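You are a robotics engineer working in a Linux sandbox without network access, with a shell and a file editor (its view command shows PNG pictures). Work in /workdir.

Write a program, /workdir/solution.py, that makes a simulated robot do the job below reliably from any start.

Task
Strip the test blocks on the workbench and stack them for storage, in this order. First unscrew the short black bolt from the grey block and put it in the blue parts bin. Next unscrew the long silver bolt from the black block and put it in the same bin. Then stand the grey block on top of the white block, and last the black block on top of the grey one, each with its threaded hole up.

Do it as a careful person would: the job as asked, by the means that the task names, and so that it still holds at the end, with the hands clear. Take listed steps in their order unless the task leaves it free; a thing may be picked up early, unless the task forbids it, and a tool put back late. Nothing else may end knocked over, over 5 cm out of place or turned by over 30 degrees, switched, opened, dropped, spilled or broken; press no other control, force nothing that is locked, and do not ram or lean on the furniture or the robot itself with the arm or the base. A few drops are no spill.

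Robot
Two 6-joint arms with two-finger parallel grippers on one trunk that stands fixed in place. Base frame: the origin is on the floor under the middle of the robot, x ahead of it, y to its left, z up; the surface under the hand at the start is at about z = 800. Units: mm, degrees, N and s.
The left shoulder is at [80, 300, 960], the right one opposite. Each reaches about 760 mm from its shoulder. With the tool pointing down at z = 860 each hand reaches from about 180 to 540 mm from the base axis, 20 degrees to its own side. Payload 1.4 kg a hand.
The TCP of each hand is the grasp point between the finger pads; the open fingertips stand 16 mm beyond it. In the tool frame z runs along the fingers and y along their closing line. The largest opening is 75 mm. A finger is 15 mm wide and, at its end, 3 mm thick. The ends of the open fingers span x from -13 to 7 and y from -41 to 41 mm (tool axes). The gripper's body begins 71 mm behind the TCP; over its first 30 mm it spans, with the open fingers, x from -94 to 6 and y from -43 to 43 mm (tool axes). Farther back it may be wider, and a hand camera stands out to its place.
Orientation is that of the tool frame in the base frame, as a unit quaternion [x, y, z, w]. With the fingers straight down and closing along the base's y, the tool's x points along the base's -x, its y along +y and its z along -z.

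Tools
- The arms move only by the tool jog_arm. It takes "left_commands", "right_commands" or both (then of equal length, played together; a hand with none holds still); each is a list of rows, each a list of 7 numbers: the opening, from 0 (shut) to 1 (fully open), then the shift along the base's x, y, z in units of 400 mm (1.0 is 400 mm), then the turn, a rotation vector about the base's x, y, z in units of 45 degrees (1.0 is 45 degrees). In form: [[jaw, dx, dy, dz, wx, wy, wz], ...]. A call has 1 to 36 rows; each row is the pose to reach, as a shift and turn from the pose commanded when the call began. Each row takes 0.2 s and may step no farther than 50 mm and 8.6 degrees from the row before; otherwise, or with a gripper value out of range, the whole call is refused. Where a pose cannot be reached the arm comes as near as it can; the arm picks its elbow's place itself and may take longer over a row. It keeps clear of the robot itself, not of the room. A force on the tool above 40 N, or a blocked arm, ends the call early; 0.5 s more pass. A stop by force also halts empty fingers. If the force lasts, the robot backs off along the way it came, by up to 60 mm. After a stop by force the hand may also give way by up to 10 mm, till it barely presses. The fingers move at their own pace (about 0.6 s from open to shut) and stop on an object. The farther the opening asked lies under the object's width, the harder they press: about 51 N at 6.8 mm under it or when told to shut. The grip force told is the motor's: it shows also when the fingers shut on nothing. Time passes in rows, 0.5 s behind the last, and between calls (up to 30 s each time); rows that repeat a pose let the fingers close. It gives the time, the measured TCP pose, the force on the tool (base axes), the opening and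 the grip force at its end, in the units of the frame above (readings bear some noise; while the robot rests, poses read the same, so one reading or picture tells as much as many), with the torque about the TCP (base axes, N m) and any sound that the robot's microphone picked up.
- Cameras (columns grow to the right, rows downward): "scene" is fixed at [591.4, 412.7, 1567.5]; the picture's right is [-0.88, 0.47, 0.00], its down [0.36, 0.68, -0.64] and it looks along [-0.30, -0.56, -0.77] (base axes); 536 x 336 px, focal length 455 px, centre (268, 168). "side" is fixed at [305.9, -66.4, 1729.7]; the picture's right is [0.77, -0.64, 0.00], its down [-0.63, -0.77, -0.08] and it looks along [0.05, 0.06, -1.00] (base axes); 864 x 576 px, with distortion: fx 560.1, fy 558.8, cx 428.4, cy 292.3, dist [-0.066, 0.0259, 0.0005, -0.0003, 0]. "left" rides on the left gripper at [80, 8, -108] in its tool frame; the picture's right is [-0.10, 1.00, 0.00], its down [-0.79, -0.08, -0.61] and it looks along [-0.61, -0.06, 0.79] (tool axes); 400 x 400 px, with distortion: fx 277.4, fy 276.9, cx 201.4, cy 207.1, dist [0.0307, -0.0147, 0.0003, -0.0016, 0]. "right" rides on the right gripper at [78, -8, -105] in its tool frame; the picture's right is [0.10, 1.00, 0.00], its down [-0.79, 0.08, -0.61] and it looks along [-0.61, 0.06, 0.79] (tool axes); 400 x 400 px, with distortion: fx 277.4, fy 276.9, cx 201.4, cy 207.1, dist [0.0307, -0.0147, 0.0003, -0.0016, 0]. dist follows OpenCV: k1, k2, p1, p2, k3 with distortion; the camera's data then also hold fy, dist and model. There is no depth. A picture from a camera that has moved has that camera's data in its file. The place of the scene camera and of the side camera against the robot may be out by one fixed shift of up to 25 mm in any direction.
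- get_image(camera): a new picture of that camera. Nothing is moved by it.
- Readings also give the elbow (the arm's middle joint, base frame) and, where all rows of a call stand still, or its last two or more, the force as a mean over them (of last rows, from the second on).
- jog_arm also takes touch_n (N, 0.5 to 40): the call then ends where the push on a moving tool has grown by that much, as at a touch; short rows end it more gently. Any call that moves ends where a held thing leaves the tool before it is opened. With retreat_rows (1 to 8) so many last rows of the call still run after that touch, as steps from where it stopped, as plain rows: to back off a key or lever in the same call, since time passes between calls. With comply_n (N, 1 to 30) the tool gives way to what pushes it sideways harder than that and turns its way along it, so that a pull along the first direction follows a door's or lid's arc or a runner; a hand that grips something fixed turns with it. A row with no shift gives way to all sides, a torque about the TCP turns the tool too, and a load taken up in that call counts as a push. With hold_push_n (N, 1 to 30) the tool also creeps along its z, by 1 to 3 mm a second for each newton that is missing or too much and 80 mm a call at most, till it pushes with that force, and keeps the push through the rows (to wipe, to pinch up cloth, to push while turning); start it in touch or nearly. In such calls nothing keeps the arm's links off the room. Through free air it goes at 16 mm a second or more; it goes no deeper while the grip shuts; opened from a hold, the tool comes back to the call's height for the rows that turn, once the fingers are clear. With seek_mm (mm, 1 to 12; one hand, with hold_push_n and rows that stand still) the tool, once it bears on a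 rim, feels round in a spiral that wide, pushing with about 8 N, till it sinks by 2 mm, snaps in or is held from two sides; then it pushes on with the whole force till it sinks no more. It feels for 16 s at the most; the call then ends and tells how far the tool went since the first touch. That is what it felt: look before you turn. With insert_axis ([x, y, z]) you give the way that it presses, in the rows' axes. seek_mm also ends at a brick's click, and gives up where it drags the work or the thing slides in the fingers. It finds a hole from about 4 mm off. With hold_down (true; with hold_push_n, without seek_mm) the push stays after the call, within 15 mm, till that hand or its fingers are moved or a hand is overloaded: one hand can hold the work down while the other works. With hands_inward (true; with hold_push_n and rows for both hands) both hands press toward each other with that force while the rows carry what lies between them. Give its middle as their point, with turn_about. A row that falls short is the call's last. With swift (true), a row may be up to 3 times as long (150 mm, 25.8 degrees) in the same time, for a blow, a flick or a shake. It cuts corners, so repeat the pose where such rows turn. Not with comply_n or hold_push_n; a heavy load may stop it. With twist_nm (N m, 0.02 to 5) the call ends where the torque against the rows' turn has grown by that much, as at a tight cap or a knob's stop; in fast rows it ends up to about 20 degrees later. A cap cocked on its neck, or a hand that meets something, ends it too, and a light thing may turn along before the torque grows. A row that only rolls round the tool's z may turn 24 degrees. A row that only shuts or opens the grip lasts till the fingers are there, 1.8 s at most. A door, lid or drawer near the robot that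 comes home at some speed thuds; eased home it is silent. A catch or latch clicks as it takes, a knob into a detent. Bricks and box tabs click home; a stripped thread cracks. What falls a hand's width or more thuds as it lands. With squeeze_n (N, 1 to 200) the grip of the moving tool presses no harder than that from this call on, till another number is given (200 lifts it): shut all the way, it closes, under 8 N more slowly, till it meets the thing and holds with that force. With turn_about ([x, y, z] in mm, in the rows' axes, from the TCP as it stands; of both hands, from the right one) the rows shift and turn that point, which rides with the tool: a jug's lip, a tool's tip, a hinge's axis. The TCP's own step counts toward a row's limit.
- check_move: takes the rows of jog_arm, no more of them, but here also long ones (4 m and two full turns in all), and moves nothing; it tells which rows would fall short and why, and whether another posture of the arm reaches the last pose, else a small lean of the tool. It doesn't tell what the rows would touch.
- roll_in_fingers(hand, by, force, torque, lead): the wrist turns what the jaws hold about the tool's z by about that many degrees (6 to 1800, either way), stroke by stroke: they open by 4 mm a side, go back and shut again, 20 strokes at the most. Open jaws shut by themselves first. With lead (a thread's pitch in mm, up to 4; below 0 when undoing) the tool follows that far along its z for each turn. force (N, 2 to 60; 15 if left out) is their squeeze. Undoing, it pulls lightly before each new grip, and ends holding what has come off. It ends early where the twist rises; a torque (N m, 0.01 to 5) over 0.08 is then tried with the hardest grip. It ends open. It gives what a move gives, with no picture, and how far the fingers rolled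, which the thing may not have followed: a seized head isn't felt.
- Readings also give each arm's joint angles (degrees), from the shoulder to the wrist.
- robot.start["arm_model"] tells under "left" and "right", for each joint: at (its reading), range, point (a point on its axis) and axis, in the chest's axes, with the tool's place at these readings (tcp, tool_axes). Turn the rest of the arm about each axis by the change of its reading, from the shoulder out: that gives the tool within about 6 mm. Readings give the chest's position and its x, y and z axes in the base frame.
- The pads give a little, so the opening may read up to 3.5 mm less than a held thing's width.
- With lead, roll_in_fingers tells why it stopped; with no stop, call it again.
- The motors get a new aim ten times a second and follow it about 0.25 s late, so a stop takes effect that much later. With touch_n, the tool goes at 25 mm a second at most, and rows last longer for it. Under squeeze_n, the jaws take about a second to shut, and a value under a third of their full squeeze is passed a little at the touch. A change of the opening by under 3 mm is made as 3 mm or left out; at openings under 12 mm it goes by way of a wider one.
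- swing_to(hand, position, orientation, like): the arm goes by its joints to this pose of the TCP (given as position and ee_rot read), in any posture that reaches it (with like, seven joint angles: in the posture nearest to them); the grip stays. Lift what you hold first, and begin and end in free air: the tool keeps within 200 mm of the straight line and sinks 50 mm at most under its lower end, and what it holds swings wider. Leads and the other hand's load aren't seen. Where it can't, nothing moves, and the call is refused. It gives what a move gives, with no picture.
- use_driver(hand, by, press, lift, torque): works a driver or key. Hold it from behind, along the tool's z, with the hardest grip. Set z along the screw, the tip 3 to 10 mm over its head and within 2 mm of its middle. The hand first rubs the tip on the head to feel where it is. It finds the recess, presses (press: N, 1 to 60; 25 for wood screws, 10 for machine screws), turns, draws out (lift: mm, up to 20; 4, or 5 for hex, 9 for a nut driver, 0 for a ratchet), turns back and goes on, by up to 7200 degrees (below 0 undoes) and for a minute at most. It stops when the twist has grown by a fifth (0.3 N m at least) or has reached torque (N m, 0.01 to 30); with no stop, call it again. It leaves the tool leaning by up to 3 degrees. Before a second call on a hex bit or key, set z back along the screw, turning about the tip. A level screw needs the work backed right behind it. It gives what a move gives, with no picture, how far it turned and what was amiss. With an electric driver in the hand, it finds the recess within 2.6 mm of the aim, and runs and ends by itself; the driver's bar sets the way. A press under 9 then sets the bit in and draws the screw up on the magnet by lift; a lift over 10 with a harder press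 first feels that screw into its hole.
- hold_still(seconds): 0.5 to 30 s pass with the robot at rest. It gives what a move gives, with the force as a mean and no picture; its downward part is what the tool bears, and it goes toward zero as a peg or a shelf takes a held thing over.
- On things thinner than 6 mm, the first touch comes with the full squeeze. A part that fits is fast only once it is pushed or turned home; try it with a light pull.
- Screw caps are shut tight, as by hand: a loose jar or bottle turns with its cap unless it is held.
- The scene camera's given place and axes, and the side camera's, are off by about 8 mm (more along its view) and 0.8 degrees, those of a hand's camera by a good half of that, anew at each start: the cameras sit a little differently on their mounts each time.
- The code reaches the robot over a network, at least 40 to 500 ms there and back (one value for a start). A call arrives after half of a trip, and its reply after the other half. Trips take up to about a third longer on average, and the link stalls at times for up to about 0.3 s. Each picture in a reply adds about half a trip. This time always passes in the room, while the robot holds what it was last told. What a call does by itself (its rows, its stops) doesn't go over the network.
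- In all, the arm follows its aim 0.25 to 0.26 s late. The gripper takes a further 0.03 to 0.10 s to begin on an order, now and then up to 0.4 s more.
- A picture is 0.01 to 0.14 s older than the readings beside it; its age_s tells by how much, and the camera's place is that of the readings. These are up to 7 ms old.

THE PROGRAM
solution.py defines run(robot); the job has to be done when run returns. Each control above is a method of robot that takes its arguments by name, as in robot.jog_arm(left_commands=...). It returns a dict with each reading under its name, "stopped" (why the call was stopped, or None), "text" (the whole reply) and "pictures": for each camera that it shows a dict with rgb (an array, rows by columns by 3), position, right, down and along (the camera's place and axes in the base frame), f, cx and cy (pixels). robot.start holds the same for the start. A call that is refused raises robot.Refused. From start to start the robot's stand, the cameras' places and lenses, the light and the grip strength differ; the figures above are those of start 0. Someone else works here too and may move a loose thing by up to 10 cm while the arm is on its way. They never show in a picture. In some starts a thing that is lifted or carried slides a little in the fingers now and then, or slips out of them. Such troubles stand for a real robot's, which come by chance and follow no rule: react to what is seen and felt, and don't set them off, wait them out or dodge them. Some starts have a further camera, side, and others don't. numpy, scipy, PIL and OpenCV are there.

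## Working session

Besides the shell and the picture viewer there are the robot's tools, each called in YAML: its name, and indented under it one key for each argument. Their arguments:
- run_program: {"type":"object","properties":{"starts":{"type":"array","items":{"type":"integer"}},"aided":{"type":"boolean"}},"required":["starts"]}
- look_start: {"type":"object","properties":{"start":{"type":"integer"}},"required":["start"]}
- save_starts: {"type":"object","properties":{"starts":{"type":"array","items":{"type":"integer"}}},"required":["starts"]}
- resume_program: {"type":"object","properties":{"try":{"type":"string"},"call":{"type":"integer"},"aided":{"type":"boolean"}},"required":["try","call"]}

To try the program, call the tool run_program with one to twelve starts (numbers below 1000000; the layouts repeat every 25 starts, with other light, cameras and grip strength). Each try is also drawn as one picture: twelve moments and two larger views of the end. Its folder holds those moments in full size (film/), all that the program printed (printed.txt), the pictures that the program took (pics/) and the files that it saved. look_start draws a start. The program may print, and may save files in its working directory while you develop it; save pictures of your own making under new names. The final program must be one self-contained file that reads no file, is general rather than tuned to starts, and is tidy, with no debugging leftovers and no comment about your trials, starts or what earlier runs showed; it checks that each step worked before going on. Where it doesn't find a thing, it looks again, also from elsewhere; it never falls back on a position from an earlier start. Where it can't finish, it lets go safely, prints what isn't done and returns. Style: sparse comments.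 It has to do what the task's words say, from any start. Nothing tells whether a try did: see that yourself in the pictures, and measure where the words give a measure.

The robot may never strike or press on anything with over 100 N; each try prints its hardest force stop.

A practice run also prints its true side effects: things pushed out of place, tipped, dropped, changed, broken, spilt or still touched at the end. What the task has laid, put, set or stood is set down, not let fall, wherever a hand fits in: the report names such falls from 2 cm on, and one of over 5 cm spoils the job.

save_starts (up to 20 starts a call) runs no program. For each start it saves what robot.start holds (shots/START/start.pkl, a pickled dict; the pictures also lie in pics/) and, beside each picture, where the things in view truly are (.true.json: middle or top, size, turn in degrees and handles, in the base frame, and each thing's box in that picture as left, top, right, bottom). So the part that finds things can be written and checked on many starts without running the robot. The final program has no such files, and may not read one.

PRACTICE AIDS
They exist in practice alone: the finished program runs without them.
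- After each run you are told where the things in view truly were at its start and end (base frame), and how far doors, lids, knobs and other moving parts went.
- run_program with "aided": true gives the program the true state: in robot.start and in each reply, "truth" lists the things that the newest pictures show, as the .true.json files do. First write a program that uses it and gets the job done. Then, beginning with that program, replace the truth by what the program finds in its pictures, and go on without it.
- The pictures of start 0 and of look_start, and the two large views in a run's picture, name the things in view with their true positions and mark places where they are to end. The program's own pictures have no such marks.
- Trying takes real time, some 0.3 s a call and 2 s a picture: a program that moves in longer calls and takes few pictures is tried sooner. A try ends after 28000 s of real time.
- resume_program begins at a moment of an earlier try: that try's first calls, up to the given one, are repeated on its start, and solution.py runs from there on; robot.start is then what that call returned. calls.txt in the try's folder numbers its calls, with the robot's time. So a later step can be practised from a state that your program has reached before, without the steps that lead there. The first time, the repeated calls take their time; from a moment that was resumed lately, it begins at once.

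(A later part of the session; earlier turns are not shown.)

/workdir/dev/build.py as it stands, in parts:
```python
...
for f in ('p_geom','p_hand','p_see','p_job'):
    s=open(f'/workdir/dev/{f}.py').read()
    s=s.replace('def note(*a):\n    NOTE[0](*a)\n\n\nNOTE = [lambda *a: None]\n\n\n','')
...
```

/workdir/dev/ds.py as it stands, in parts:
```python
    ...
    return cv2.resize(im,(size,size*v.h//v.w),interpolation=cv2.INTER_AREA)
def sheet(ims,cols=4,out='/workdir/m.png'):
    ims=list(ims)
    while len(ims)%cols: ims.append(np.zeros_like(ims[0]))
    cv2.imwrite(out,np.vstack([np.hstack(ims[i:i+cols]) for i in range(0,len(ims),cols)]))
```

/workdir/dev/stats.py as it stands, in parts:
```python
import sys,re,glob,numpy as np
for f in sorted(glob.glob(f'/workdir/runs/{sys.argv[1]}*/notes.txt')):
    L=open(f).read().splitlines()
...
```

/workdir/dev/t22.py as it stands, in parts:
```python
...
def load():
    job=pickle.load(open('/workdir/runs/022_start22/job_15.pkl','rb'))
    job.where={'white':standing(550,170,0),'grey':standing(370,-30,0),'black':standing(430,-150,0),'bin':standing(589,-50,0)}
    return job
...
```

View /workdir/runs/027_start1444/film.png

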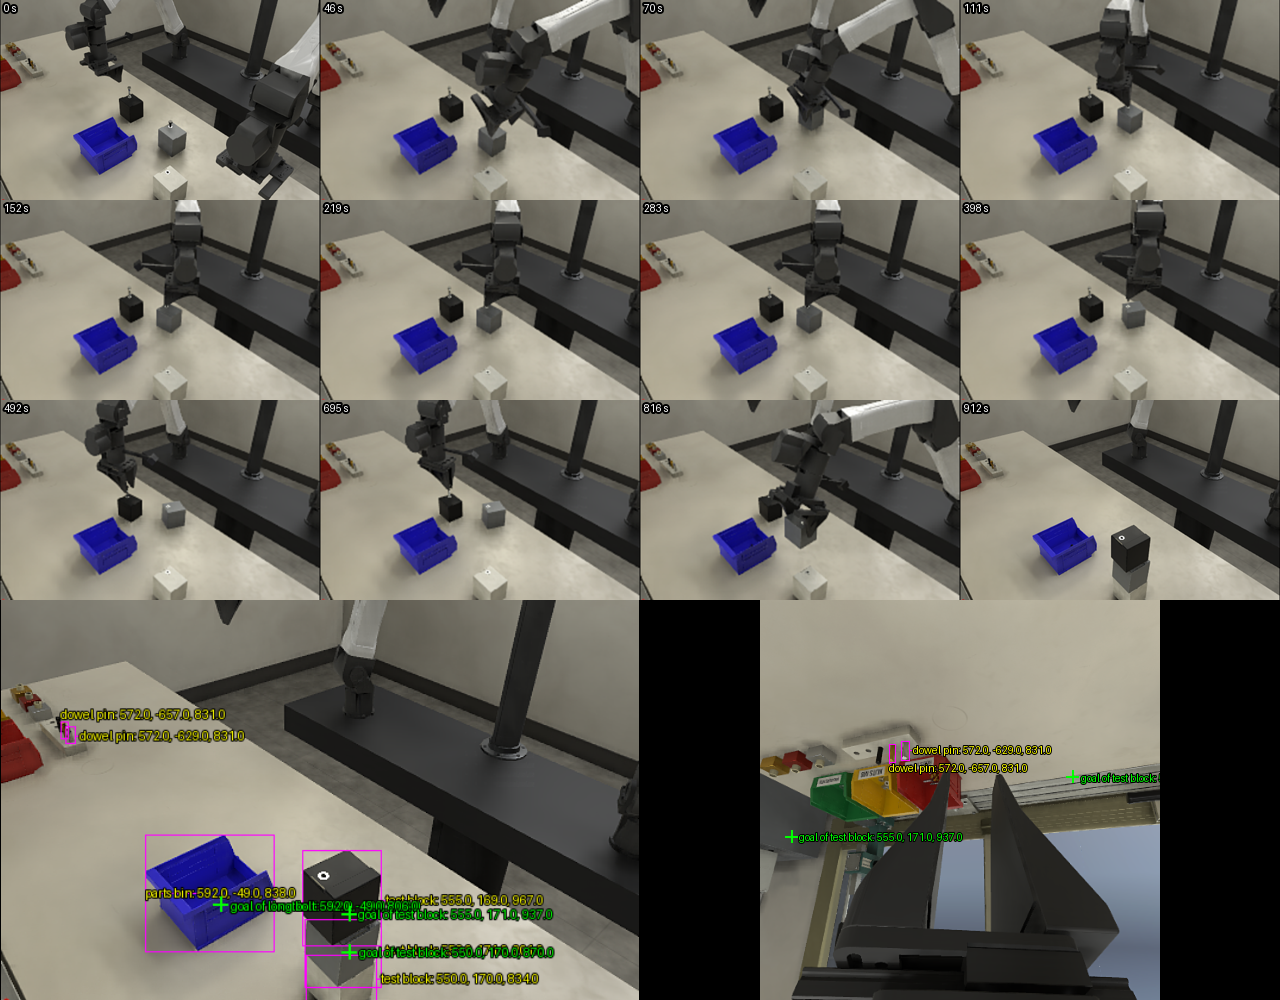

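```bash
cd /workdir; ls runs/027_start1444/film | tr '\n' ' '; ls runs/027_start1444/pics | grep png | tr '\n' ' '
```

```text
00_0s.png 01_46s.png 02_70s.png 03_111s.png 04_152s.png 05_219s.png 06_283s.png 07_398s.png 08_492s.png 09_695s.png 10_816s.png 11_912s.png 000_left.png 000_right.png 000_scene.png 000_side.png 004_left.png 007_right.png 011_left.png 015_right.png 017_side.png 018_scene.png 021_left.png 023_left.png 027_left.png 034_left.png 043_left.png 046_left.png 065_right.png 068_right.png 073_right.png 079_right.png 085_right.png 091_right.png 099_right.png 106_right.png 112_right.png 119_right.png 126_right.png 132_right.png 138_right.png 144_right.png 150_right.png 156_right.png 162_right.png 167_right.png 173_right.png 178_right.png 181_right.png 188_right.png 193_right.png 197_right.png 199_right.png 203_right.png 207_right.png 220_right.png 222_right.png 224_right.png 227_right.png 233_right.png 239_right.png 245_right.png 251_right.png 256_right.png 262_right.png 267_right.png 274_right.png 280_right.png 286_right.png 291_right.png 298_right.png 304_right.png 311_right.png 316_right.png 321_right.png 326_right.png 330_right.png 334_right.png 337_right.png 341_right.png 344_right.png 346_right.png 350_right.png 354_right.png 372_right.png 376_left.png 378_left.png 380_left.png 385_left.png 391_left.png 399_left.png 401_left.png 405_left.png 407_left.png 412_left.png 425_left.png 427_left.png 429_left.png 431_left.png 436_left.png 444_left.png 453_left.png 455_left.png 458_left.png 460_left.png 463_left.png 476_left.png 
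```

```bash
cd /workdir; cat > dev/sheet.py <<'E'
import sys,glob,json,cv2,numpy as np
sys.path.insert(0,'/workdir/dev')
from final import View
tiles=[]
for r in sorted(glob.glob(f'/workdir/runs/{sys.argv[1]}*')):
    end=cv2.imread(sorted(glob.glob(r+'/film/*.png'))[-1]); h,w=end.shape[:2]
    end=cv2.resize(end[h-int(h*.5):,int(w*.2):int(w*.2)+int(h*.75)],(210,140),interpolation=cv2.INTER_AREA)
    pics=[p for p in sorted(glob.glob(r+'/pics/*_left.png'))]
    high=[p for p in pics if int(p.split('/')[-1][:3])>300]
    pick=high[-4:-2] if len(high)>3 else pics[-2:]
    t=np.hstack([end]+[cv2.resize(cv2.imread(p)[:300,50:350],(140,140),interpolation=cv2.INTER_AREA) for p in (high[-int(sys.argv[2])],)])
    cv2.putText(t,r.split('start')[-1],(3,14),0,0.5,(0,0,255),1); tiles.append(t)
while len(tiles)%3: tiles.append(np.zeros_like(tiles[0]))
cv2.imwrite('/workdir/m.png',np.vstack([np.hstack(tiles[i:i+3]) for i in range(0,len(tiles),3)]))
E
python dev/sheet.py 027 3
```

```text
(no output)
```

View /workdir/m.png

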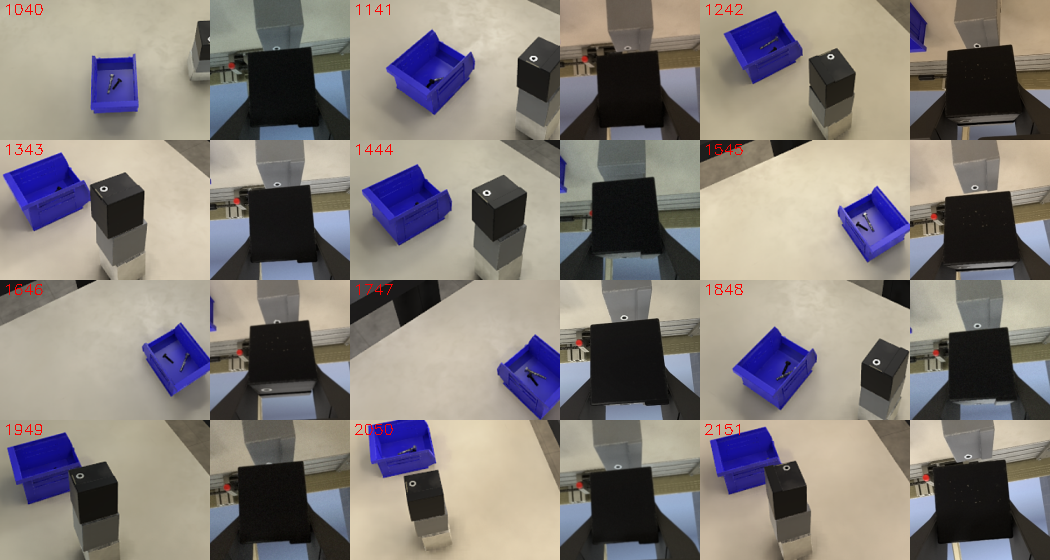

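run_program:
  starts: [30002,41003,52004,63006,74007,85009,96010,107012,118014,129016,140000,151001]

```text
start 30002: the program ran to its end; ended at 890 s after 402 calls; force stops 0; side effects: none; picture: runs/028_start30002/film.png
truly, at the start (base frame, mm): test block middle [430.0, 50.0, 834.0], turned -90.0 degrees; short bolt middle [422.0, 32.0, 870.0], turned -90.0 degrees; parts bin middle [589.0, -50.0, 838.0], turned -90.0 degrees; test block middle [430.0, -150.0, 834.0], turned -90.0 degrees; long bolt middle [422.0, -168.0, 880.0], turned -90.0 degrees; test block middle [550.0, 170.0, 834.0], turned -90.0 degrees; dowel pin middle [572.0, -629.0, 831.0], turned -90.0 degrees; dowel pin middle [572.0, -657.0, 831.0], turned -90.0 degrees; dowel pin middle [572.0, -685.0, 831.0], turned -90.0 degrees; pin rack middle [572.0, -685.0, 811.0], turned -90.0 degrees
truly, at the end (base frame, mm): test block middle [552.0, 169.0, 901.0], turned -1.0 degrees; short bolt middle [573.0, -60.0, 808.0], turned -98.0 degrees; parts bin middle [590.0, -50.0, 838.0], turned -90.0 degrees; test block middle [552.0, 166.0, 967.0], turned -2.0 degrees; long bolt middle [576.0, -38.0, 807.0], turned -104.0 degrees; test block middle [550.0, 170.0, 834.0], turned -90.0 degrees; dowel pin middle [572.0, -629.0, 831.0], turned -90.0 degrees; dowel pin middle [572.0, -657.0, 831.0], turned -90.0 degrees
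truly, parts that move: vise release button slides from 0 (shut) to 6 (open) mm: -0 at the start, -0 to -0 on the way, -0 at the end; vise handle turns from 0 (shut) to 360 (open) degrees: 0 at the start, 0 to 0 on the way, 0 at the end; vise jaw slides from 0 (shut) to 97 (open) mm: 61.6 at the start, 61.6 to 61.6 on the way, 61.6 at the end
Done.

start 41003: the program ran to its end; ended at 691 s after 360 calls; force stops 0; side effects: none; picture: runs/028_start41003/film.png
truly, at the start (base frame, mm): test block middle [380.0, 0.0, 834.0], turned -90.0 degrees; short bolt middle [372.0, -18.0, 870.0], turned -90.0 degrees; parts bin middle [539.0, -100.0, 838.0], turned -90.0 degrees; test block middle [380.0, -200.0, 834.0], turned -90.0 degrees; long bolt middle [372.0, -218.0, 880.0], turned -90.0 degrees; test block middle [500.0, 120.0, 834.0], turned -90.0 degrees; dowel pin middle [522.0, -679.0, 831.0], turned -90.0 degrees; dowel pin middle [522.0, -707.0, 831.0], turned -90.0 degrees
truly, at the end (base frame, mm): test block middle [502.0, 119.0, 901.0], turned 0.0 degrees; short bolt middle [518.0, -98.0, 808.0], turned -163.0 degrees; parts bin middle [540.0, -100.0, 838.0], turned -90.0 degrees; test block middle [500.0, 116.0, 967.0], turned -92.0 degrees; long bolt middle [516.0, -118.0, 807.0], turned -95.0 degrees; test block middle [500.0, 120.0, 834.0], turned -90.0 degrees; dowel pin middle [522.0, -679.0, 831.0], turned -90.0 degrees; dowel pin middle [522.0, -707.0, 831.0], turned -90.0 degrees
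truly, parts that move: vise release button slides from 0 (shut) to 6 (open) mm: -0 at the start, -0 to -0 on the way, -0 at the end; vise handle turns from 0 (shut) to 360 (open) degrees: 0 at the start, 0 to 0 on the way, 0 at the end; vise jaw slides from 0 (shut) to 97 (open) mm: 61.6 at the start, 61.6 to 61.6 on the way, 61.6 at the end
Done.

start 52004: the program ran to its end; ended at 752 s after 406 calls; force stops 0; side effects: none; picture: runs/028_start52004/film.png
truly, at the start (base frame, mm): test block middle [430.0, 0.0, 834.0], turned -90.0 degrees; short bolt middle [422.0, -18.0, 870.0], turned -90.0 degrees; parts bin middle [589.0, -100.0, 838.0], turned -90.0 degrees; test block middle [430.0, -200.0, 834.0], turned -90.0 degrees; long bolt middle [422.0, -218.0, 880.0], turned -90.0 degrees; test block middle [550.0, 120.0, 834.0], turned -90.0 degrees; dowel pin middle [572.0, -679.0, 831.0], turned -90.0 degrees
truly, at the end (base frame, mm): test block middle [551.0, 120.0, 900.0], turned 0.0 degrees; short bolt middle [574.0, -104.0, 808.0], turned -166.0 degrees; parts bin middle [591.0, -100.0, 838.0], turned -90.0 degrees; test block middle [549.0, 117.0, 967.0], turned -90.0 degrees; long bolt middle [565.0, -90.0, 807.0], turned -42.0 degrees; test block middle [550.0, 120.0, 834.0], turned -90.0 degrees
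truly, parts that move: bench scale tare button slides from 0 (shut) to 2 (open) mm: -0 at the start, -0 to -0 on the way, -0 at the end; vise release button slides from 0 (shut) to 6 (open) mm: -0 at the start, -0 to -0 on the way, -0 at the end; vise handle turns from 0 (shut) to 360 (open) degrees: 0 at the start, 0 to 0 on the way, 0 at the end; vise jaw slides from 0 (shut) to 97 (open) mm: 61.6 at the start, 61.6 to 61.6 on the way, 61.6 at the end
Done.

start 63006: the program ran to its end; ended at 689 s after 373 calls; force stops 0; side effects: none; picture: runs/028_start63006/film.png
truly, at the start (base frame, mm): test block middle [380.0, 0.0, 834.0], turned -90.0 degrees; short bolt middle [372.0, -18.0, 870.0], turned -90.0 degrees; parts bin middle [539.0, -100.0, 838.0], turned -90.0 degrees; test block middle [380.0, -200.0, 834.0], turned -90.0 degrees; long bolt middle [372.0, -218.0, 880.0], turned -90.0 degrees; test block middle [500.0, 120.0, 834.0], turned -90.0 degrees; dowel pin middle [522.0, -679.0, 831.0], turned -90.0 degrees; dowel pin middle [522.0, -707.0, 831.0], turned -90.0 degrees
truly, at the end (base frame, mm): test block middle [501.0, 120.0, 901.0], turned 0.0 degrees; short bolt middle [527.0, -97.0, 808.0], turned -177.0 degrees; parts bin middle [541.0, -100.0, 838.0], turned -90.0 degrees; test block middle [500.0, 115.0, 967.0], turned 1.0 degrees; long bolt middle [551.0, -79.0, 807.0], turned 156.0 degrees; test block middle [500.0, 120.0, 834.0], turned -90.0 degrees; dowel pin middle [522.0, -679.0, 831.0], turned -90.0 degrees; dowel pin middle [522.0, -707.0, 831.0], turned -90.0 degrees
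truly, parts that move: vise release button slides from 0 (shut) to 6 (open) mm: -0 at the start, -0 to -0 on the way, -0 at the end; vise handle turns from 0 (shut) to 360 (open) degrees: 0 at the start, 0 to 0 on the way, 0 at the end; vise jaw slides from 0 (shut) to 97 (open) mm: 61.6 at the start, 61.6 to 61.6 on the way, 61.6 at the end
Done.

start 74007: the program ran to its end; ended at 801 s after 418 calls; force stops 0; side effects: none; picture: runs/028_start74007/film.png
truly, at the start (base frame, mm): test block middle [430.0, 0.0, 834.0], turned -90.0 degrees; short bolt middle [422.0, -18.0, 870.0], turned -90.0 degrees; parts bin middle [589.0, -100.0, 838.0], turned -90.0 degrees; test block middle [430.0, -200.0, 834.0], turned -90.0 degrees; long bolt middle [422.0, -218.0, 880.0], turned -90.0 degrees; test block middle [550.0, 120.0, 834.0], turned -90.0 degrees; dowel pin middle [572.0, -679.0, 831.0], turned -90.0 degrees; dowel pin middle [572.0, -707.0, 831.0], turned -90.0 degrees
truly, at the end (base frame, mm): test block middle [552.0, 120.0, 901.0], turned 1.0 degrees; short bolt middle [601.0, -97.0, 808.0], turned 162.0 degrees; parts bin middle [589.0, -100.0, 838.0], turned -90.0 degrees; test block middle [548.0, 117.0, 967.0], turned 92.0 degrees; long bolt middle [596.0, -110.0, 807.0], turned -101.0 degrees; test block middle [550.0, 120.0, 834.0], turned -90.0 degrees
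truly, parts that move: vise release button slides from 0 (shut) to 6 (open) mm: -0 at the start, -0 to -0 on the way, -0 at the end; vise handle turns from 0 (shut) to 360 (open) degrees: 0 at the start, 0 to 0 on the way, 0 at the end; vise jaw slides from 0 (shut) to 97 (open) mm: 61.6 at the start, 61.6 to 61.6 on the way, 61.6 at the end
Done.

start 85009: the program ran to its end; ended at 701 s after 378 calls; force stops 0; side effects: none; picture: runs/028_start85009/film.png
truly, at the start (base frame, mm): test block middle [380.0, 0.0, 834.0], turned -90.0 degrees; short bolt middle [372.0, -18.0, 870.0], turned -90.0 degrees; parts bin middle [539.0, -100.0, 838.0], turned -90.0 degrees; test block middle [380.0, -200.0, 834.0], turned -90.0 degrees; long bolt middle [372.0, -218.0, 880.0], turned -90.0 degrees; test block middle [500.0, 120.0, 834.0], turned -90.0 degrees
truly, at the end (base frame, mm): test block middle [503.0, 119.0, 901.0], turned 0.0 degrees; short bolt middle [532.0, -103.0, 808.0], turned 102.0 degrees; parts bin middle [541.0, -100.0, 838.0], turned -90.0 degrees; test block middle [503.0, 114.0, 967.0], turned 1.0 degrees; long bolt middle [530.0, -74.0, 807.0], turned -172.0 degrees; test block middle [500.0, 120.0, 834.0], turned -90.0 degrees; dowel pin middle [522.0, -679.0, 831.0], turned -90.0 degrees; dowel pin middle [522.0, -707.0, 831.0], turned -90.0 degrees
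truly, parts that move: vise release button slides from 0 (shut) to 6 (open) mm: -0 at the start, -0 to -0 on the way, -0 at the end; vise handle turns from 0 (shut) to 360 (open) degrees: 0 at the start, 0 to 0 on the way, 0 at the end; vise jaw slides from 0 (shut) to 97 (open) mm: 61.6 at the start, 61.6 to 61.6 on the way, 61.6 at the end
Done.

start 96010: the program ran to its end; ended at 750 s after 389 calls; force stops 0; side effects: none; picture: runs/028_start96010/film.png
truly, at the start (base frame, mm): test block middle [430.0, 0.0, 834.0], turned -90.0 degrees; short bolt middle [422.0, -18.0, 870.0], turned -90.0 degrees; parts bin middle [589.0, -100.0, 838.0], turned -90.0 degrees; test block middle [430.0, -200.0, 834.0], turned -90.0 degrees; long bolt middle [422.0, -218.0, 880.0], turned -90.0 degrees; test block middle [550.0, 120.0, 834.0], turned -90.0 degrees; dowel pin middle [572.0, -679.0, 831.0], turned -90.0 degrees; dowel pin middle [572.0, -707.0, 831.0], turned -90.0 degrees
truly, at the end (base frame, mm): test block middle [552.0, 120.0, 901.0], turned 0.0 degrees; short bolt middle [568.0, -90.0, 808.0], turned 175.0 degrees; parts bin middle [589.0, -100.0, 838.0], turned -90.0 degrees; test block middle [555.0, 116.0, 967.0], turned -90.0 degrees; long bolt middle [566.0, -108.0, 807.0], turned 159.0 degrees; test block middle [550.0, 120.0, 834.0], turned -90.0 degrees
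truly, parts that move: bench scale tare button slides from 0 (shut) to 2 (open) mm: -0 at the start, -0 to -0 on the way, -0 at the end; vise release button slides from 0 (shut) to 6 (open) mm: -0 at the start, -0 to -0 on the way, -0 at the end; vise jaw slides from 0 (shut) to 97 (open) mm: 61.6 at the start, 61.6 to 61.6 on the way, 61.6 at the end; vise handle turns from 0 (shut) to 360 (open) degrees: 0 at the start, 0 to 0 on the way, 0 at the end
Done.

start 107012: the program ran to its end; ended at 927 s after 429 calls; force stops 0; side effects: none; picture: runs/028_start107012/film.png
truly, at the start (base frame, mm): test block middle [430.0, 0.0, 834.0], turned -90.0 degrees; short bolt middle [422.0, -18.0, 870.0], turned -90.0 degrees; parts bin middle [589.0, -100.0, 838.0], turned -90.0 degrees; test block middle [430.0, -200.0, 834.0], turned -90.0 degrees; long bolt middle [422.0, -218.0, 880.0], turned -90.0 degrees; test block middle [550.0, 120.0, 834.0], turned -90.0 degrees
truly, at the end (base frame, mm): test block middle [557.0, 122.0, 901.0], turned 3.0 degrees; short bolt middle [579.0, -108.0, 808.0], turned 106.0 degrees; parts bin middle [589.0, -100.0, 838.0], turned -90.0 degrees; test block middle [558.0, 118.0, 968.0], turned -89.0 degrees; long bolt middle [573.0, -83.0, 807.0], turned 164.0 degrees; test block middle [550.0, 120.0, 834.0], turned -90.0 degrees
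truly, parts that move: vise release button slides from 0 (shut) to 6 (open) mm: -0 at the start, -0 to -0 on the way, -0 at the end; vise handle turns from 0 (shut) to 360 (open) degrees: 0 at the start, 0 to 0 on the way, 0 at the end; vise jaw slides from 0 (shut) to 97 (open) mm: 61.6 at the start, 61.6 to 61.6 on the way, 61.6 at the end
Trouble while unscrewing the bolt of the grey block: stopped in row 4 (left hand): the held thing left the tool; the commanded pose is now the measured one
Done.

start 118014: the program ran to its end; ended at 923 s after 433 calls; force stops 0; side effects: none; picture: runs/028_start118014/film.png
truly, at the start (base frame, mm): test block middle [430.0, 0.0, 834.0], turned -90.0 degrees; short bolt middle [422.0, -18.0, 870.0], turned -90.0 degrees; parts bin middle [589.0, -100.0, 838.0], turned -90.0 degrees; test block middle [430.0, -200.0, 834.0], turned -90.0 degrees; long bolt middle [422.0, -218.0, 880.0], turned -90.0 degrees; test block middle [550.0, 120.0, 834.0], turned -90.0 degrees; dowel pin middle [572.0, -679.0, 831.0], turned -90.0 degrees
truly, at the end (base frame, mm): test block middle [552.0, 121.0, 901.0], turned -1.0 degrees; short bolt middle [601.0, -116.0, 808.0], turned 77.0 degrees; parts bin middle [592.0, -99.0, 838.0], turned -90.0 degrees; test block middle [553.0, 117.0, 967.0], turned -3.0 degrees; long bolt middle [619.0, -76.0, 807.0], turned -117.0 degrees; test block middle [550.0, 120.0, 834.0], turned -90.0 degrees
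truly, parts that move: vise release button slides from 0 (shut) to 6 (open) mm: -0 at the start, -0 to -0 on the way, -0 at the end; vise jaw slides from 0 (shut) to 97 (open) mm: 61.6 at the start, 61.6 to 61.6 on the way, 61.6 at the end; vise handle turns from 0 (shut) to 360 (open) degrees: 0 at the start, 0 to 0 on the way, 0 at the end
Done.

start 129016: the program ran to its end; ended at 945 s after 391 calls; force stops 0; side effects: none; picture: runs/028_start129016/film.png
truly, at the start (base frame, mm): test block middle [430.0, 0.0, 834.0], turned -90.0 degrees; short bolt middle [422.0, -18.0, 870.0], turned -90.0 degrees; parts bin middle [589.0, -100.0, 838.0], turned -90.0 degrees; test block middle [430.0, -200.0, 834.0], turned -90.0 degrees; long bolt middle [422.0, -218.0, 880.0], turned -90.0 degrees; test block middle [550.0, 120.0, 834.0], turned -90.0 degrees; dowel pin middle [572.0, -679.0, 831.0], turned -90.0 degrees; dowel pin middle [572.0, -707.0, 831.0], turned -90.0 degrees
truly, at the end (base frame, mm): test block middle [554.0, 121.0, 901.0], turned 0.0 degrees; short bolt middle [596.0, -97.0, 808.0], turned -82.0 degrees; parts bin middle [591.0, -100.0, 838.0], turned -90.0 degrees; test block middle [554.0, 118.0, 967.0], turned -92.0 degrees; long bolt middle [557.0, -96.0, 809.0], turned -151.0 degrees; test block middle [550.0, 120.0, 834.0], turned -90.0 degrees
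truly, parts that move: vise release button slides from 0 (shut) to 6 (open) mm: -0 at the start, -0 to -0 on the way, -0 at the end; vise jaw slides from 0 (shut) to 97 (open) mm: 61.6 at the start, 61.6 to 61.6 on the way, 61.6 at the end; vise handle turns from 0 (shut) to 360 (open) degrees: 0 at the start, 0 to 0 on the way, 0 at the end
Done.

start 140000: the program ran to its end; ended at 692 s after 349 calls; force stops 0; side effects: none; picture: runs/028_start140000/film.png
truly, at the start (base frame, mm): test block middle [380.0, 0.0, 834.0], turned -90.0 degrees; short bolt middle [372.0, -18.0, 870.0], turned -90.0 degrees; parts bin middle [539.0, -100.0, 838.0], turned -90.0 degrees; test block middle [380.0, -200.0, 834.0], turned -90.0 degrees; long bolt middle [372.0, -218.0, 880.0], turned -90.0 degrees; test block middle [500.0, 120.0, 834.0], turned -90.0 degrees
truly, at the end (base frame, mm): test block middle [503.0, 121.0, 901.0], turned 0.0 degrees; short bolt middle [550.0, -100.0, 808.0], turned -166.0 degrees; parts bin middle [541.0, -100.0, 838.0], turned -90.0 degrees; test block middle [502.0, 119.0, 967.0], turned -90.0 degrees; long bolt middle [543.0, -76.0, 808.0], turned -50.0 degrees; test block middle [500.0, 120.0, 834.0], turned -90.0 degrees; dowel pin middle [522.0, -679.0, 831.0], turned -90.0 degrees; dowel pin middle [522.0, -707.0, 831.0], turned -90.0 degrees
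truly, parts that move: vise release button slides from 0 (shut) to 6 (open) mm: -0 at the start, -0 to -0 on the way, -0 at the end; vise handle turns from 0 (shut) to 360 (open) degrees: 0 at the start, 0 to 0 on the way, 0 at the end; vise jaw slides from 0 (shut) to 97 (open) mm: 61.6 at the start, 61.6 to 61.6 on the way, 61.6 at the end
Done.

start 151001: the program ran to its end; ended at 895 s after 451 calls; force stops 0; side effects: none; picture: runs/028_start151001/film.png
truly, at the start (base frame, mm): test block middle [430.0, 0.0, 834.0], turned -90.0 degrees; short bolt middle [422.0, -18.0, 870.0], turned -90.0 degrees; parts bin middle [589.0, -100.0, 838.0], turned -90.0 degrees; test block middle [430.0, -200.0, 834.0], turned -90.0 degrees; long bolt middle [422.0, -218.0, 880.0], turned -90.0 degrees; test block middle [550.0, 120.0, 834.0], turned -90.0 degrees; dowel pin middle [572.0, -679.0, 831.0], turned -90.0 degrees
truly, at the end (base frame, mm): test block middle [550.0, 121.0, 900.0], turned 0.0 degrees; short bolt middle [577.0, -98.0, 808.0], turned -158.0 degrees; parts bin middle [589.0, -100.0, 838.0], turned -90.0 degrees; test block middle [552.0, 116.0, 967.0], turned -91.0 degrees; long bolt middle [570.0, -61.0, 807.0], turned 88.0 degrees; test block middle [550.0, 120.0, 834.0], turned -90.0 degrees
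truly, parts that move: bench scale tare button slides from 0 (shut) to 2 (open) mm: -0 at the start, -0 to -0 on the way, -0 at the end; vise release button slides from 0 (shut) to 6 (open) mm: -0 at the start, -0 to -0 on the way, -0 at the end; vise handle turns from 0 (shut) to 360 (open) degrees: 0 at the start, 0 to 0 on the way, 0 at the end; vise jaw slides from 0 (shut) to 97 (open) mm: 61.6 at the start, 61.6 to 61.6 on the way, 61.6 at the end
Trouble while unscrewing the bolt of the grey block: the block has slid in the fingers
Done.
```

```bash
cd /workdir; cat > dev/sheet.py <<'E'
import sys,glob,json,cv2,numpy as np
tiles=[]
runs=[r for a in sys.argv[1:] for r in sorted(glob.glob(f'/workdir/runs/{a}*'))]
for r in runs:
    pics=sorted(glob.glob(r+'/pics/*_left.png'))
    info=lambda p: json.load(open(p[:-3]+'json'))
    def over_stack(p):
        c=info(p); return c['position'][2]>1090 and c['position'][1]>60
    before=[p for p in pics[:-6] if over_stack(p)][-1]
    t=np.hstack([cv2.resize(cv2.imread(p)[:220,90:310],(130,130),interpolation=cv2.INTER_AREA) for p in (before,pics[-1])])
    cv2.putText(t,r.split('start')[-1],(3,14),0,0.5,(0,0,255),1); tiles.append(t)
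while len(tiles)%4: tiles.append(np.zeros_like(tiles[0]))
cv2.imwrite('/workdir/m.png',np.vstack([np.hstack(tiles[i:i+4]) for i in range(0,len(tiles),4)]))
E
python dev/sheet.py 027 028
```

```text
(no output)
```

View /workdir/m.png

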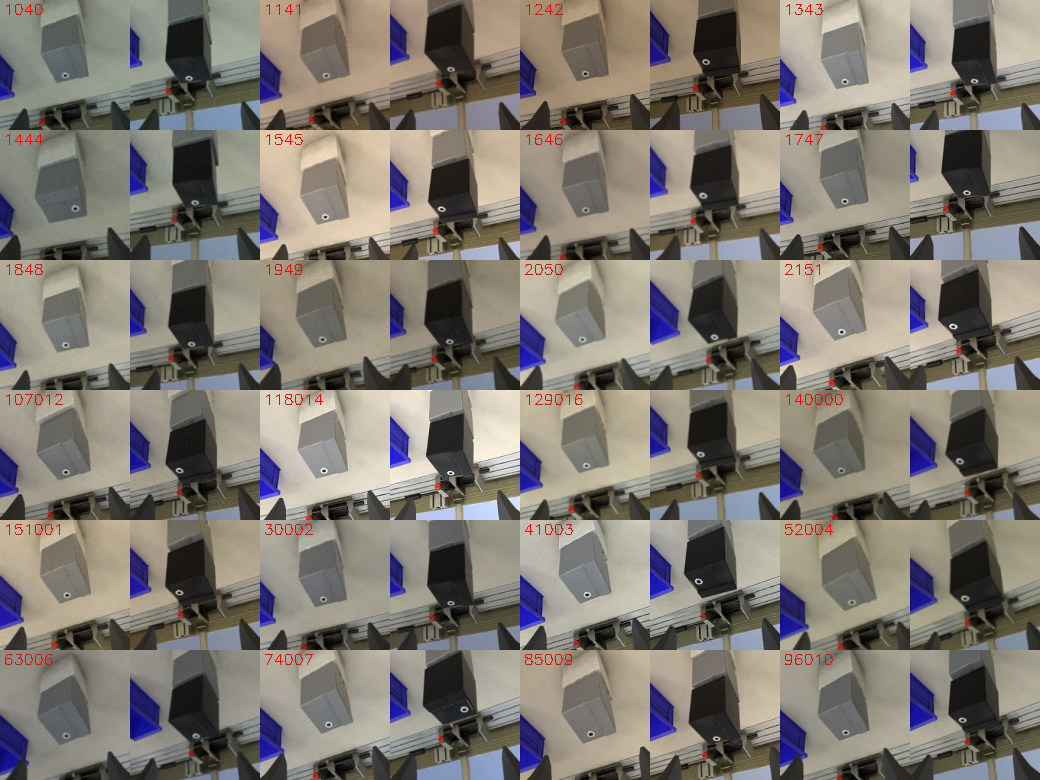

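run_program:
  starts: [200005,213008,226011,239013,252018,265021,278022,291024,304003,317007,330010,343014]

```text
start 200005: the program ran to its end; ended at 748 s after 402 calls; force stops 0; side effects: none; picture: runs/029_start200005/film.png
truly, at the start (base frame, mm): test block middle [430.0, 50.0, 834.0], turned -90.0 degrees; short bolt middle [422.0, 32.0, 870.0], turned -90.0 degrees; parts bin middle [589.0, -50.0, 838.0], turned -90.0 degrees; test block middle [430.0, -150.0, 834.0], turned -90.0 degrees; long bolt middle [422.0, -168.0, 880.0], turned -90.0 degrees; test block middle [550.0, 170.0, 834.0], turned -90.0 degrees; dowel pin middle [572.0, -629.0, 831.0], turned -90.0 degrees; pin rack middle [572.0, -685.0, 811.0], turned -90.0 degrees
truly, at the end (base frame, mm): test block middle [552.0, 170.0, 901.0], turned 0.0 degrees; short bolt middle [577.0, -55.0, 808.0], turned 165.0 degrees; parts bin middle [589.0, -50.0, 838.0], turned -90.0 degrees; test block middle [548.0, 168.0, 967.0], turned -1.0 degrees; long bolt middle [575.0, -66.0, 807.0], turned 88.0 degrees; test block middle [550.0, 170.0, 834.0], turned -90.0 degrees; dowel pin middle [572.0, -629.0, 831.0], turned -90.0 degrees; dowel pin middle [572.0, -657.0, 831.0], turned -90.0 degrees
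truly, parts that move: vise release button slides from 0 (shut) to 6 (open) mm: -0 at the start, -0 to -0 on the way, -0 at the end; vise handle turns from 0 (shut) to 360 (open) degrees: 0 at the start, 0 to 0 on the way, 0 at the end; vise jaw slides from 0 (shut) to 97 (open) mm: 61.6 at the start, 61.6 to 61.6 on the way, 61.6 at the end
Done.

start 213008: the program ran to its end; ended at 984 s after 503 calls; force stops 0; side effects: none; picture: runs/029_start213008/film.png
truly, at the start (base frame, mm): test block middle [430.0, 50.0, 834.0], turned -90.0 degrees; short bolt middle [422.0, 32.0, 870.0], turned -90.0 degrees; parts bin middle [589.0, -50.0, 838.0], turned -90.0 degrees; test block middle [430.0, -150.0, 834.0], turned -90.0 degrees; long bolt middle [422.0, -168.0, 880.0], turned -90.0 degrees; test block middle [550.0, 170.0, 834.0], turned -90.0 degrees; dowel pin middle [572.0, -629.0, 831.0], turned -90.0 degrees; dowel pin middle [572.0, -657.0, 831.0], turned -90.0 degrees; dowel pin middle [572.0, -685.0, 831.0], turned -90.0 degrees; pin rack middle [572.0, -685.0, 811.0], turned -90.0 degrees
truly, at the end (base frame, mm): test block middle [550.0, 172.0, 900.0], turned 1.0 degrees; short bolt middle [580.0, -61.0, 808.0], turned 87.0 degrees; parts bin middle [591.0, -49.0, 838.0], turned -90.0 degrees; test block middle [546.0, 170.0, 967.0], turned -89.0 degrees; long bolt middle [576.0, -46.0, 807.0], turned 179.0 degrees; test block middle [550.0, 170.0, 834.0], turned -90.0 degrees; dowel pin middle [572.0, -629.0, 831.0], turned -90.0 degrees; dowel pin middle [572.0, -657.0, 831.0], turned -90.0 degrees
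truly, parts that move: vise release button slides from 0 (shut) to 6 (open) mm: -0 at the start, -0 to -0 on the way, -0 at the end; vise handle turns from 0 (shut) to 360 (open) degrees: 0 at the start, 0 to 0 on the way, 0 at the end; vise jaw slides from 0 (shut) to 97 (open) mm: 61.6 at the start, 61.6 to 61.6 on the way, 61.6 at the end
Trouble while stacking the black block: the block has slid in the fingers
Trouble while stacking the black block: the black block cannot be brought to the stack
Done.

start 226011: the program ran to its end; ended at 843 s after 436 calls; force stops 0; side effects: none; picture: runs/029_start226011/film.png
truly, at the start (base frame, mm): test block middle [430.0, 50.0, 834.0], turned -90.0 degrees; short bolt middle [422.0, 32.0, 870.0], turned -90.0 degrees; parts bin middle [589.0, -50.0, 838.0], turned -90.0 degrees; test block middle [430.0, -150.0, 834.0], turned -90.0 degrees; long bolt middle [422.0, -168.0, 880.0], turned -90.0 degrees; test block middle [550.0, 170.0, 834.0], turned -90.0 degrees; dowel pin middle [572.0, -629.0, 831.0], turned -90.0 degrees; dowel pin middle [572.0, -657.0, 831.0], turned -90.0 degrees; dowel pin middle [572.0, -685.0, 831.0], turned -90.0 degrees; pin rack middle [572.0, -685.0, 811.0], turned -90.0 degrees
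truly, at the end (base frame, mm): test block middle [553.0, 170.0, 901.0], turned 1.0 degrees; short bolt middle [572.0, -55.0, 808.0], turned 88.0 degrees; parts bin middle [589.0, -50.0, 838.0], turned -90.0 degrees; test block middle [550.0, 170.0, 967.0], turned 1.0 degrees; long bolt middle [575.0, -86.0, 807.0], turned 90.0 degrees; test block middle [550.0, 170.0, 834.0], turned -90.0 degrees; dowel pin middle [572.0, -629.0, 831.0], turned -90.0 degrees; dowel pin middle [572.0, -657.0, 831.0], turned -90.0 degrees
truly, parts that move: vise release button slides from 0 (shut) to 6 (open) mm: -0 at the start, -0 to -0 on the way, -0 at the end; vise handle turns from 0 (shut) to 360 (open) degrees: 0 at the start, 0 to 0 on the way, 0 at the end; vise jaw slides from 0 (shut) to 97 (open) mm: 61.6 at the start, 61.6 to 61.6 on the way, 61.6 at the end
Done.

start 239013: the program ran to its end; ended at 838 s after 431 calls; force stops 0; side effects: none; picture: runs/029_start239013/film.png
truly, at the start (base frame, mm): test block middle [430.0, 50.0, 834.0], turned -90.0 degrees; short bolt middle [422.0, 32.0, 870.0], turned -90.0 degrees; parts bin middle [589.0, -50.0, 838.0], turned -90.0 degrees; test block middle [430.0, -150.0, 834.0], turned -90.0 degrees; long bolt middle [422.0, -168.0, 880.0], turned -90.0 degrees; test block middle [550.0, 170.0, 834.0], turned -90.0 degrees; dowel pin middle [572.0, -629.0, 831.0], turned -90.0 degrees; dowel pin middle [572.0, -657.0, 831.0], turned -90.0 degrees; dowel pin middle [572.0, -685.0, 831.0], turned -90.0 degrees; pin rack middle [572.0, -685.0, 811.0], turned -90.0 degrees
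truly, at the end (base frame, mm): test block middle [557.0, 165.0, 901.0], turned -3.0 degrees; short bolt middle [593.0, -43.0, 808.0], turned 21.0 degrees; parts bin middle [593.0, -49.0, 838.0], turned -90.0 degrees; test block middle [554.0, 164.0, 967.0], turned -5.0 degrees; long bolt middle [598.0, -67.0, 807.0], turned -145.0 degrees; test block middle [550.0, 170.0, 834.0], turned -90.0 degrees; dowel pin middle [572.0, -629.0, 831.0], turned -90.0 degrees; dowel pin middle [572.0, -657.0, 831.0], turned -90.0 degrees
truly, parts that move: vise release button slides from 0 (shut) to 6 (open) mm: -0 at the start, -0 to -0 on the way, -0 at the end; vise handle turns from 0 (shut) to 360 (open) degrees: 0 at the start, 0 to 0 on the way, 0 at the end; vise jaw slides from 0 (shut) to 97 (open) mm: 61.6 at the start, 61.6 to 61.6 on the way, 61.6 at the end
Done.

start 252018: the program ran to its end; ended at 773 s after 457 calls; force stops 0; side effects: none; picture: runs/029_start252018/film.png
truly, at the start (base frame, mm): test block middle [430.0, 50.0, 834.0], turned -90.0 degrees; short bolt middle [422.0, 32.0, 870.0], turned -90.0 degrees; parts bin middle [589.0, -50.0, 838.0], turned -90.0 degrees; test block middle [430.0, -150.0, 834.0], turned -90.0 degrees; long bolt middle [422.0, -168.0, 880.0], turned -90.0 degrees; test block middle [550.0, 170.0, 834.0], turned -90.0 degrees
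truly, at the end (base frame, mm): test block middle [553.0, 171.0, 901.0], turned 0.0 degrees; short bolt middle [596.0, -58.0, 808.0], turned 104.0 degrees; parts bin middle [590.0, -50.0, 838.0], turned -90.0 degrees; test block middle [547.0, 168.0, 967.0], turned -3.0 degrees; long bolt middle [572.0, -30.0, 807.0], turned 67.0 degrees; test block middle [550.0, 170.0, 834.0], turned -90.0 degrees; dowel pin middle [572.0, -629.0, 831.0], turned -90.0 degrees; dowel pin middle [572.0, -657.0, 831.0], turned -90.0 degrees
truly, parts that move: vise release button slides from 0 (shut) to 6 (open) mm: -0 at the start, -0 to -0 on the way, -0 at the end; vise handle turns from 0 (shut) to 360 (open) degrees: 0 at the start, 0 to 0 on the way, 0 at the end; vise jaw slides from 0 (shut) to 97 (open) mm: 61.6 at the start, 61.6 to 61.6 on the way, 61.6 at the end
Done.

start 265021: the program ran to its end; ended at 839 s after 383 calls; force stops 0; side effects: none; picture: runs/029_start265021/film.png
truly, at the start (base frame, mm): test block middle [430.0, 50.0, 834.0], turned -90.0 degrees; short bolt middle [422.0, 32.0, 870.0], turned -90.0 degrees; parts bin middle [589.0, -50.0, 838.0], turned -90.0 degrees; test block middle [430.0, -150.0, 834.0], turned -90.0 degrees; long bolt middle [422.0, -168.0, 880.0], turned -90.0 degrees; test block middle [550.0, 170.0, 834.0], turned -90.0 degrees; dowel pin middle [572.0, -629.0, 831.0], turned -90.0 degrees; dowel pin middle [572.0, -657.0, 831.0], turned -90.0 degrees; dowel pin middle [572.0, -685.0, 831.0], turned -90.0 degrees; pin rack middle [572.0, -685.0, 811.0], turned -90.0 degrees
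truly, at the end (base frame, mm): test block middle [554.0, 170.0, 901.0], turned 0.0 degrees; short bolt middle [574.0, -55.0, 808.0], turned -154.0 degrees; parts bin middle [589.0, -51.0, 838.0], turned -89.0 degrees; test block middle [553.0, 166.0, 967.0], turned -1.0 degrees; long bolt middle [596.0, -34.0, 807.0], turned -157.0 degrees; test block middle [550.0, 170.0, 834.0], turned -90.0 degrees; dowel pin middle [572.0, -629.0, 831.0], turned -90.0 degrees; dowel pin middle [572.0, -657.0, 831.0], turned -90.0 degrees
truly, parts that move: vise release button slides from 0 (shut) to 6 (open) mm: -0 at the start, -0 to -0 on the way, -0 at the end; vise handle turns from 0 (shut) to 360 (open) degrees: 0 at the start, 0 to 0 on the way, 0 at the end; vise jaw slides from 0 (shut) to 97 (open) mm: 61.6 at the start, 61.6 to 61.6 on the way, 61.6 at the end
Done.

start 278022: the program ran to its end; ended at 939 s after 477 calls; force stops 0; side effects: none; picture: runs/029_start278022/film.png
truly, at the start (base frame, mm): test block middle [430.0, 50.0, 834.0], turned -90.0 degrees; short bolt middle [422.0, 32.0, 870.0], turned -90.0 degrees; parts bin middle [589.0, -50.0, 838.0], turned -90.0 degrees; test block middle [430.0, -150.0, 834.0], turned -90.0 degrees; long bolt middle [422.0, -168.0, 880.0], turned -90.0 degrees; test block middle [550.0, 170.0, 834.0], turned -90.0 degrees
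truly, at the end (base frame, mm): test block middle [554.0, 170.0, 901.0], turned 1.0 degrees; short bolt middle [578.0, -52.0, 808.0], turned -7.0 degrees; parts bin middle [591.0, -50.0, 838.0], turned -90.0 degrees; test block middle [551.0, 169.0, 967.0], turned -180.0 degrees; long bolt middle [578.0, -19.0, 807.0], turned -90.0 degrees; test block middle [550.0, 170.0, 834.0], turned -90.0 degrees; dowel pin middle [572.0, -629.0, 831.0], turned -90.0 degrees; dowel pin middle [572.0, -657.0, 831.0], turned -90.0 degrees
truly, parts that move: vise release button slides from 0 (shut) to 6 (open) mm: -0 at the start, -0 to -0 on the way, -0 at the end; vise handle turns from 0 (shut) to 360 (open) degrees: 0 at the start, 0 to 0 on the way, 0 at the end; vise jaw slides from 0 (shut) to 97 (open) mm: 61.6 at the start, 61.6 to 61.6 on the way, 61.6 at the end
Done.

start 291024: the program ran to its end; ended at 738 s after 412 calls; force stops 0; side effects: none; picture: runs/029_start291024/film.png
truly, at the start (base frame, mm): test block middle [430.0, 50.0, 834.0], turned -90.0 degrees; short bolt middle [422.0, 32.0, 870.0], turned -90.0 degrees; parts bin middle [589.0, -50.0, 838.0], turned -90.0 degrees; test block middle [430.0, -150.0, 834.0], turned -90.0 degrees; long bolt middle [422.0, -168.0, 880.0], turned -90.0 degrees; test block middle [550.0, 170.0, 834.0], turned -90.0 degrees; dowel pin middle [572.0, -629.0, 831.0], turned -90.0 degrees; dowel pin middle [572.0, -657.0, 831.0], turned -90.0 degrees; dowel pin middle [572.0, -685.0, 831.0], turned -90.0 degrees; pin rack middle [572.0, -685.0, 811.0], turned -90.0 degrees
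truly, at the end (base frame, mm): test block middle [553.0, 170.0, 901.0], turned 1.0 degrees; short bolt middle [583.0, -52.0, 808.0], turned 100.0 degrees; parts bin middle [590.0, -50.0, 838.0], turned -90.0 degrees; test block middle [554.0, 166.0, 967.0], turned 0.0 degrees; long bolt middle [580.0, -38.0, 807.0], turned 179.0 degrees; test block middle [550.0, 170.0, 834.0], turned -90.0 degrees; dowel pin middle [572.0, -629.0, 831.0], turned -90.0 degrees; dowel pin middle [572.0, -657.0, 831.0], turned -90.0 degrees
truly, parts that move: vise release button slides from 0 (shut) to 6 (open) mm: -0 at the start, -0 to -0 on the way, -0 at the end; vise jaw slides from 0 (shut) to 97 (open) mm: 61.6 at the start, 61.6 to 61.6 on the way, 61.6 at the end; vise handle turns from 0 (shut) to 360 (open) degrees: 0 at the start, 0 to 0 on the way, 0 at the end
Done.

start 304003: the program ran to its end; ended at 712 s after 373 calls; force stops 0; side effects: none; picture: runs/029_start304003/film.png
truly, at the start (base frame, mm): test block middle [380.0, 0.0, 834.0], turned -90.0 degrees; short bolt middle [372.0, -18.0, 870.0], turned -90.0 degrees; parts bin middle [539.0, -100.0, 838.0], turned -90.0 degrees; test block middle [380.0, -200.0, 834.0], turned -90.0 degrees; long bolt middle [372.0, -218.0, 880.0], turned -90.0 degrees; test block middle [500.0, 120.0, 834.0], turned -90.0 degrees; dowel pin middle [522.0, -679.0, 831.0], turned -90.0 degrees; dowel pin middle [522.0, -707.0, 831.0], turned -90.0 degrees
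truly, at the end (base frame, mm): test block middle [502.0, 119.0, 901.0], turned 0.0 degrees; short bolt middle [555.0, -105.0, 808.0], turned -64.0 degrees; parts bin middle [542.0, -99.0, 838.0], turned -90.0 degrees; test block middle [502.0, 114.0, 967.0], turned 0.0 degrees; long bolt middle [543.0, -97.0, 807.0], turned 106.0 degrees; test block middle [500.0, 120.0, 834.0], turned -90.0 degrees; dowel pin middle [522.0, -679.0, 831.0], turned -90.0 degrees; dowel pin middle [522.0, -707.0, 831.0], turned -90.0 degrees
truly, parts that move: vise release button slides from 0 (shut) to 6 (open) mm: -0 at the start, -0 to -0 on the way, -0 at the end; vise handle turns from 0 (shut) to 360 (open) degrees: 0 at the start, 0 to 0 on the way, 0 at the end; vise jaw slides from 0 (shut) to 97 (open) mm: 61.6 at the start, 61.6 to 61.6 on the way, 61.6 at the end
Done.

start 317007: the program ran to its end; ended at 891 s after 417 calls; force stops 0; side effects: none; picture: runs/029_start317007/film.png
truly, at the start (base frame, mm): test block middle [430.0, 0.0, 834.0], turned -90.0 degrees; short bolt middle [422.0, -18.0, 870.0], turned -90.0 degrees; parts bin middle [589.0, -100.0, 838.0], turned -90.0 degrees; test block middle [430.0, -200.0, 834.0], turned -90.0 degrees; long bolt middle [422.0, -218.0, 880.0], turned -90.0 degrees; test block middle [550.0, 120.0, 834.0], turned -90.0 degrees; dowel pin middle [572.0, -679.0, 831.0], turned -90.0 degrees; dowel pin middle [572.0, -707.0, 831.0], turned -90.0 degrees
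truly, at the end (base frame, mm): test block middle [550.0, 119.0, 900.0], turned 0.0 degrees; short bolt middle [606.0, -93.0, 808.0], turned 89.0 degrees; parts bin middle [590.0, -100.0, 838.0], turned -90.0 degrees; test block middle [548.0, 118.0, 967.0], turned 1.0 degrees; long bolt middle [598.0, -104.0, 807.0], turned 74.0 degrees; test block middle [550.0, 120.0, 834.0], turned -90.0 degrees
truly, parts that move: vise release button slides from 0 (shut) to 6 (open) mm: -0 at the start, -0 to -0 on the way, -0 at the end; vise handle turns from 0 (shut) to 360 (open) degrees: 0 at the start, 0 to 0 on the way, 0 at the end; vise jaw slides from 0 (shut) to 97 (open) mm: 61.6 at the start, 61.6 to 61.6 on the way, 61.6 at the end
Done.

start 330010: the program ran to its end; ended at 769 s after 406 calls; force stops 0; side effects: none; picture: runs/029_start330010/film.png
truly, at the start (base frame, mm): test block middle [430.0, 0.0, 834.0], turned -90.0 degrees; short bolt middle [422.0, -18.0, 870.0], turned -90.0 degrees; parts bin middle [589.0, -100.0, 838.0], turned -90.0 degrees; test block middle [430.0, -200.0, 834.0], turned -90.0 degrees; long bolt middle [422.0, -218.0, 880.0], turned -90.0 degrees; test block middle [550.0, 120.0, 834.0], turned -90.0 degrees; dowel pin middle [572.0, -679.0, 831.0], turned -90.0 degrees
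truly, at the end (base frame, mm): test block middle [552.0, 121.0, 901.0], turned 0.0 degrees; short bolt middle [569.0, -94.0, 808.0], turned -93.0 degrees; parts bin middle [591.0, -100.0, 838.0], turned -90.0 degrees; test block middle [551.0, 120.0, 967.0], turned -1.0 degrees; long bolt middle [566.0, -109.0, 807.0], turned -105.0 degrees; test block middle [550.0, 120.0, 834.0], turned -90.0 degrees
truly, parts that move: vise release button slides from 0 (shut) to 6 (open) mm: -0 at the start, -0 to -0 on the way, -0 at the end; vise jaw slides from 0 (shut) to 97 (open) mm: 61.6 at the start, 61.6 to 61.6 on the way, 61.6 at the end; vise handle turns from 0 (shut) to 360 (open) degrees: 0 at the start, 0 to 0 on the way, 0 at the end
Done.

start 343014: the program ran to its end; ended at 787 s after 424 calls; force stops 0; side effects: none; picture: runs/029_start343014/film.png
truly, at the start (base frame, mm): test block middle [430.0, 0.0, 834.0], turned -90.0 degrees; short bolt middle [422.0, -18.0, 870.0], turned -90.0 degrees; parts bin middle [589.0, -100.0, 838.0], turned -90.0 degrees; test block middle [430.0, -200.0, 834.0], turned -90.0 degrees; long bolt middle [422.0, -218.0, 880.0], turned -90.0 degrees; test block middle [550.0, 120.0, 834.0], turned -90.0 degrees
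truly, at the end (base frame, mm): test block middle [552.0, 120.0, 901.0], turned 0.0 degrees; short bolt middle [597.0, -116.0, 808.0], turned 82.0 degrees; parts bin middle [592.0, -99.0, 838.0], turned -90.0 degrees; test block middle [554.0, 119.0, 968.0], turned 0.0 degrees; long bolt middle [601.0, -79.0, 807.0], turned -121.0 degrees; test block middle [550.0, 120.0, 834.0], turned -90.0 degrees
truly, parts that move: vise release button slides from 0 (shut) to 6 (open) mm: -0 at the start, -0 to -0 on the way, -0 at the end; vise jaw slides from 0 (shut) to 97 (open) mm: 61.6 at the start, 61.6 to 61.6 on the way, 61.6 at the end; vise handle turns from 0 (shut) to 360 (open) degrees: 0 at the start, 0 to 0 on the way, 0 at the end
Done.
```

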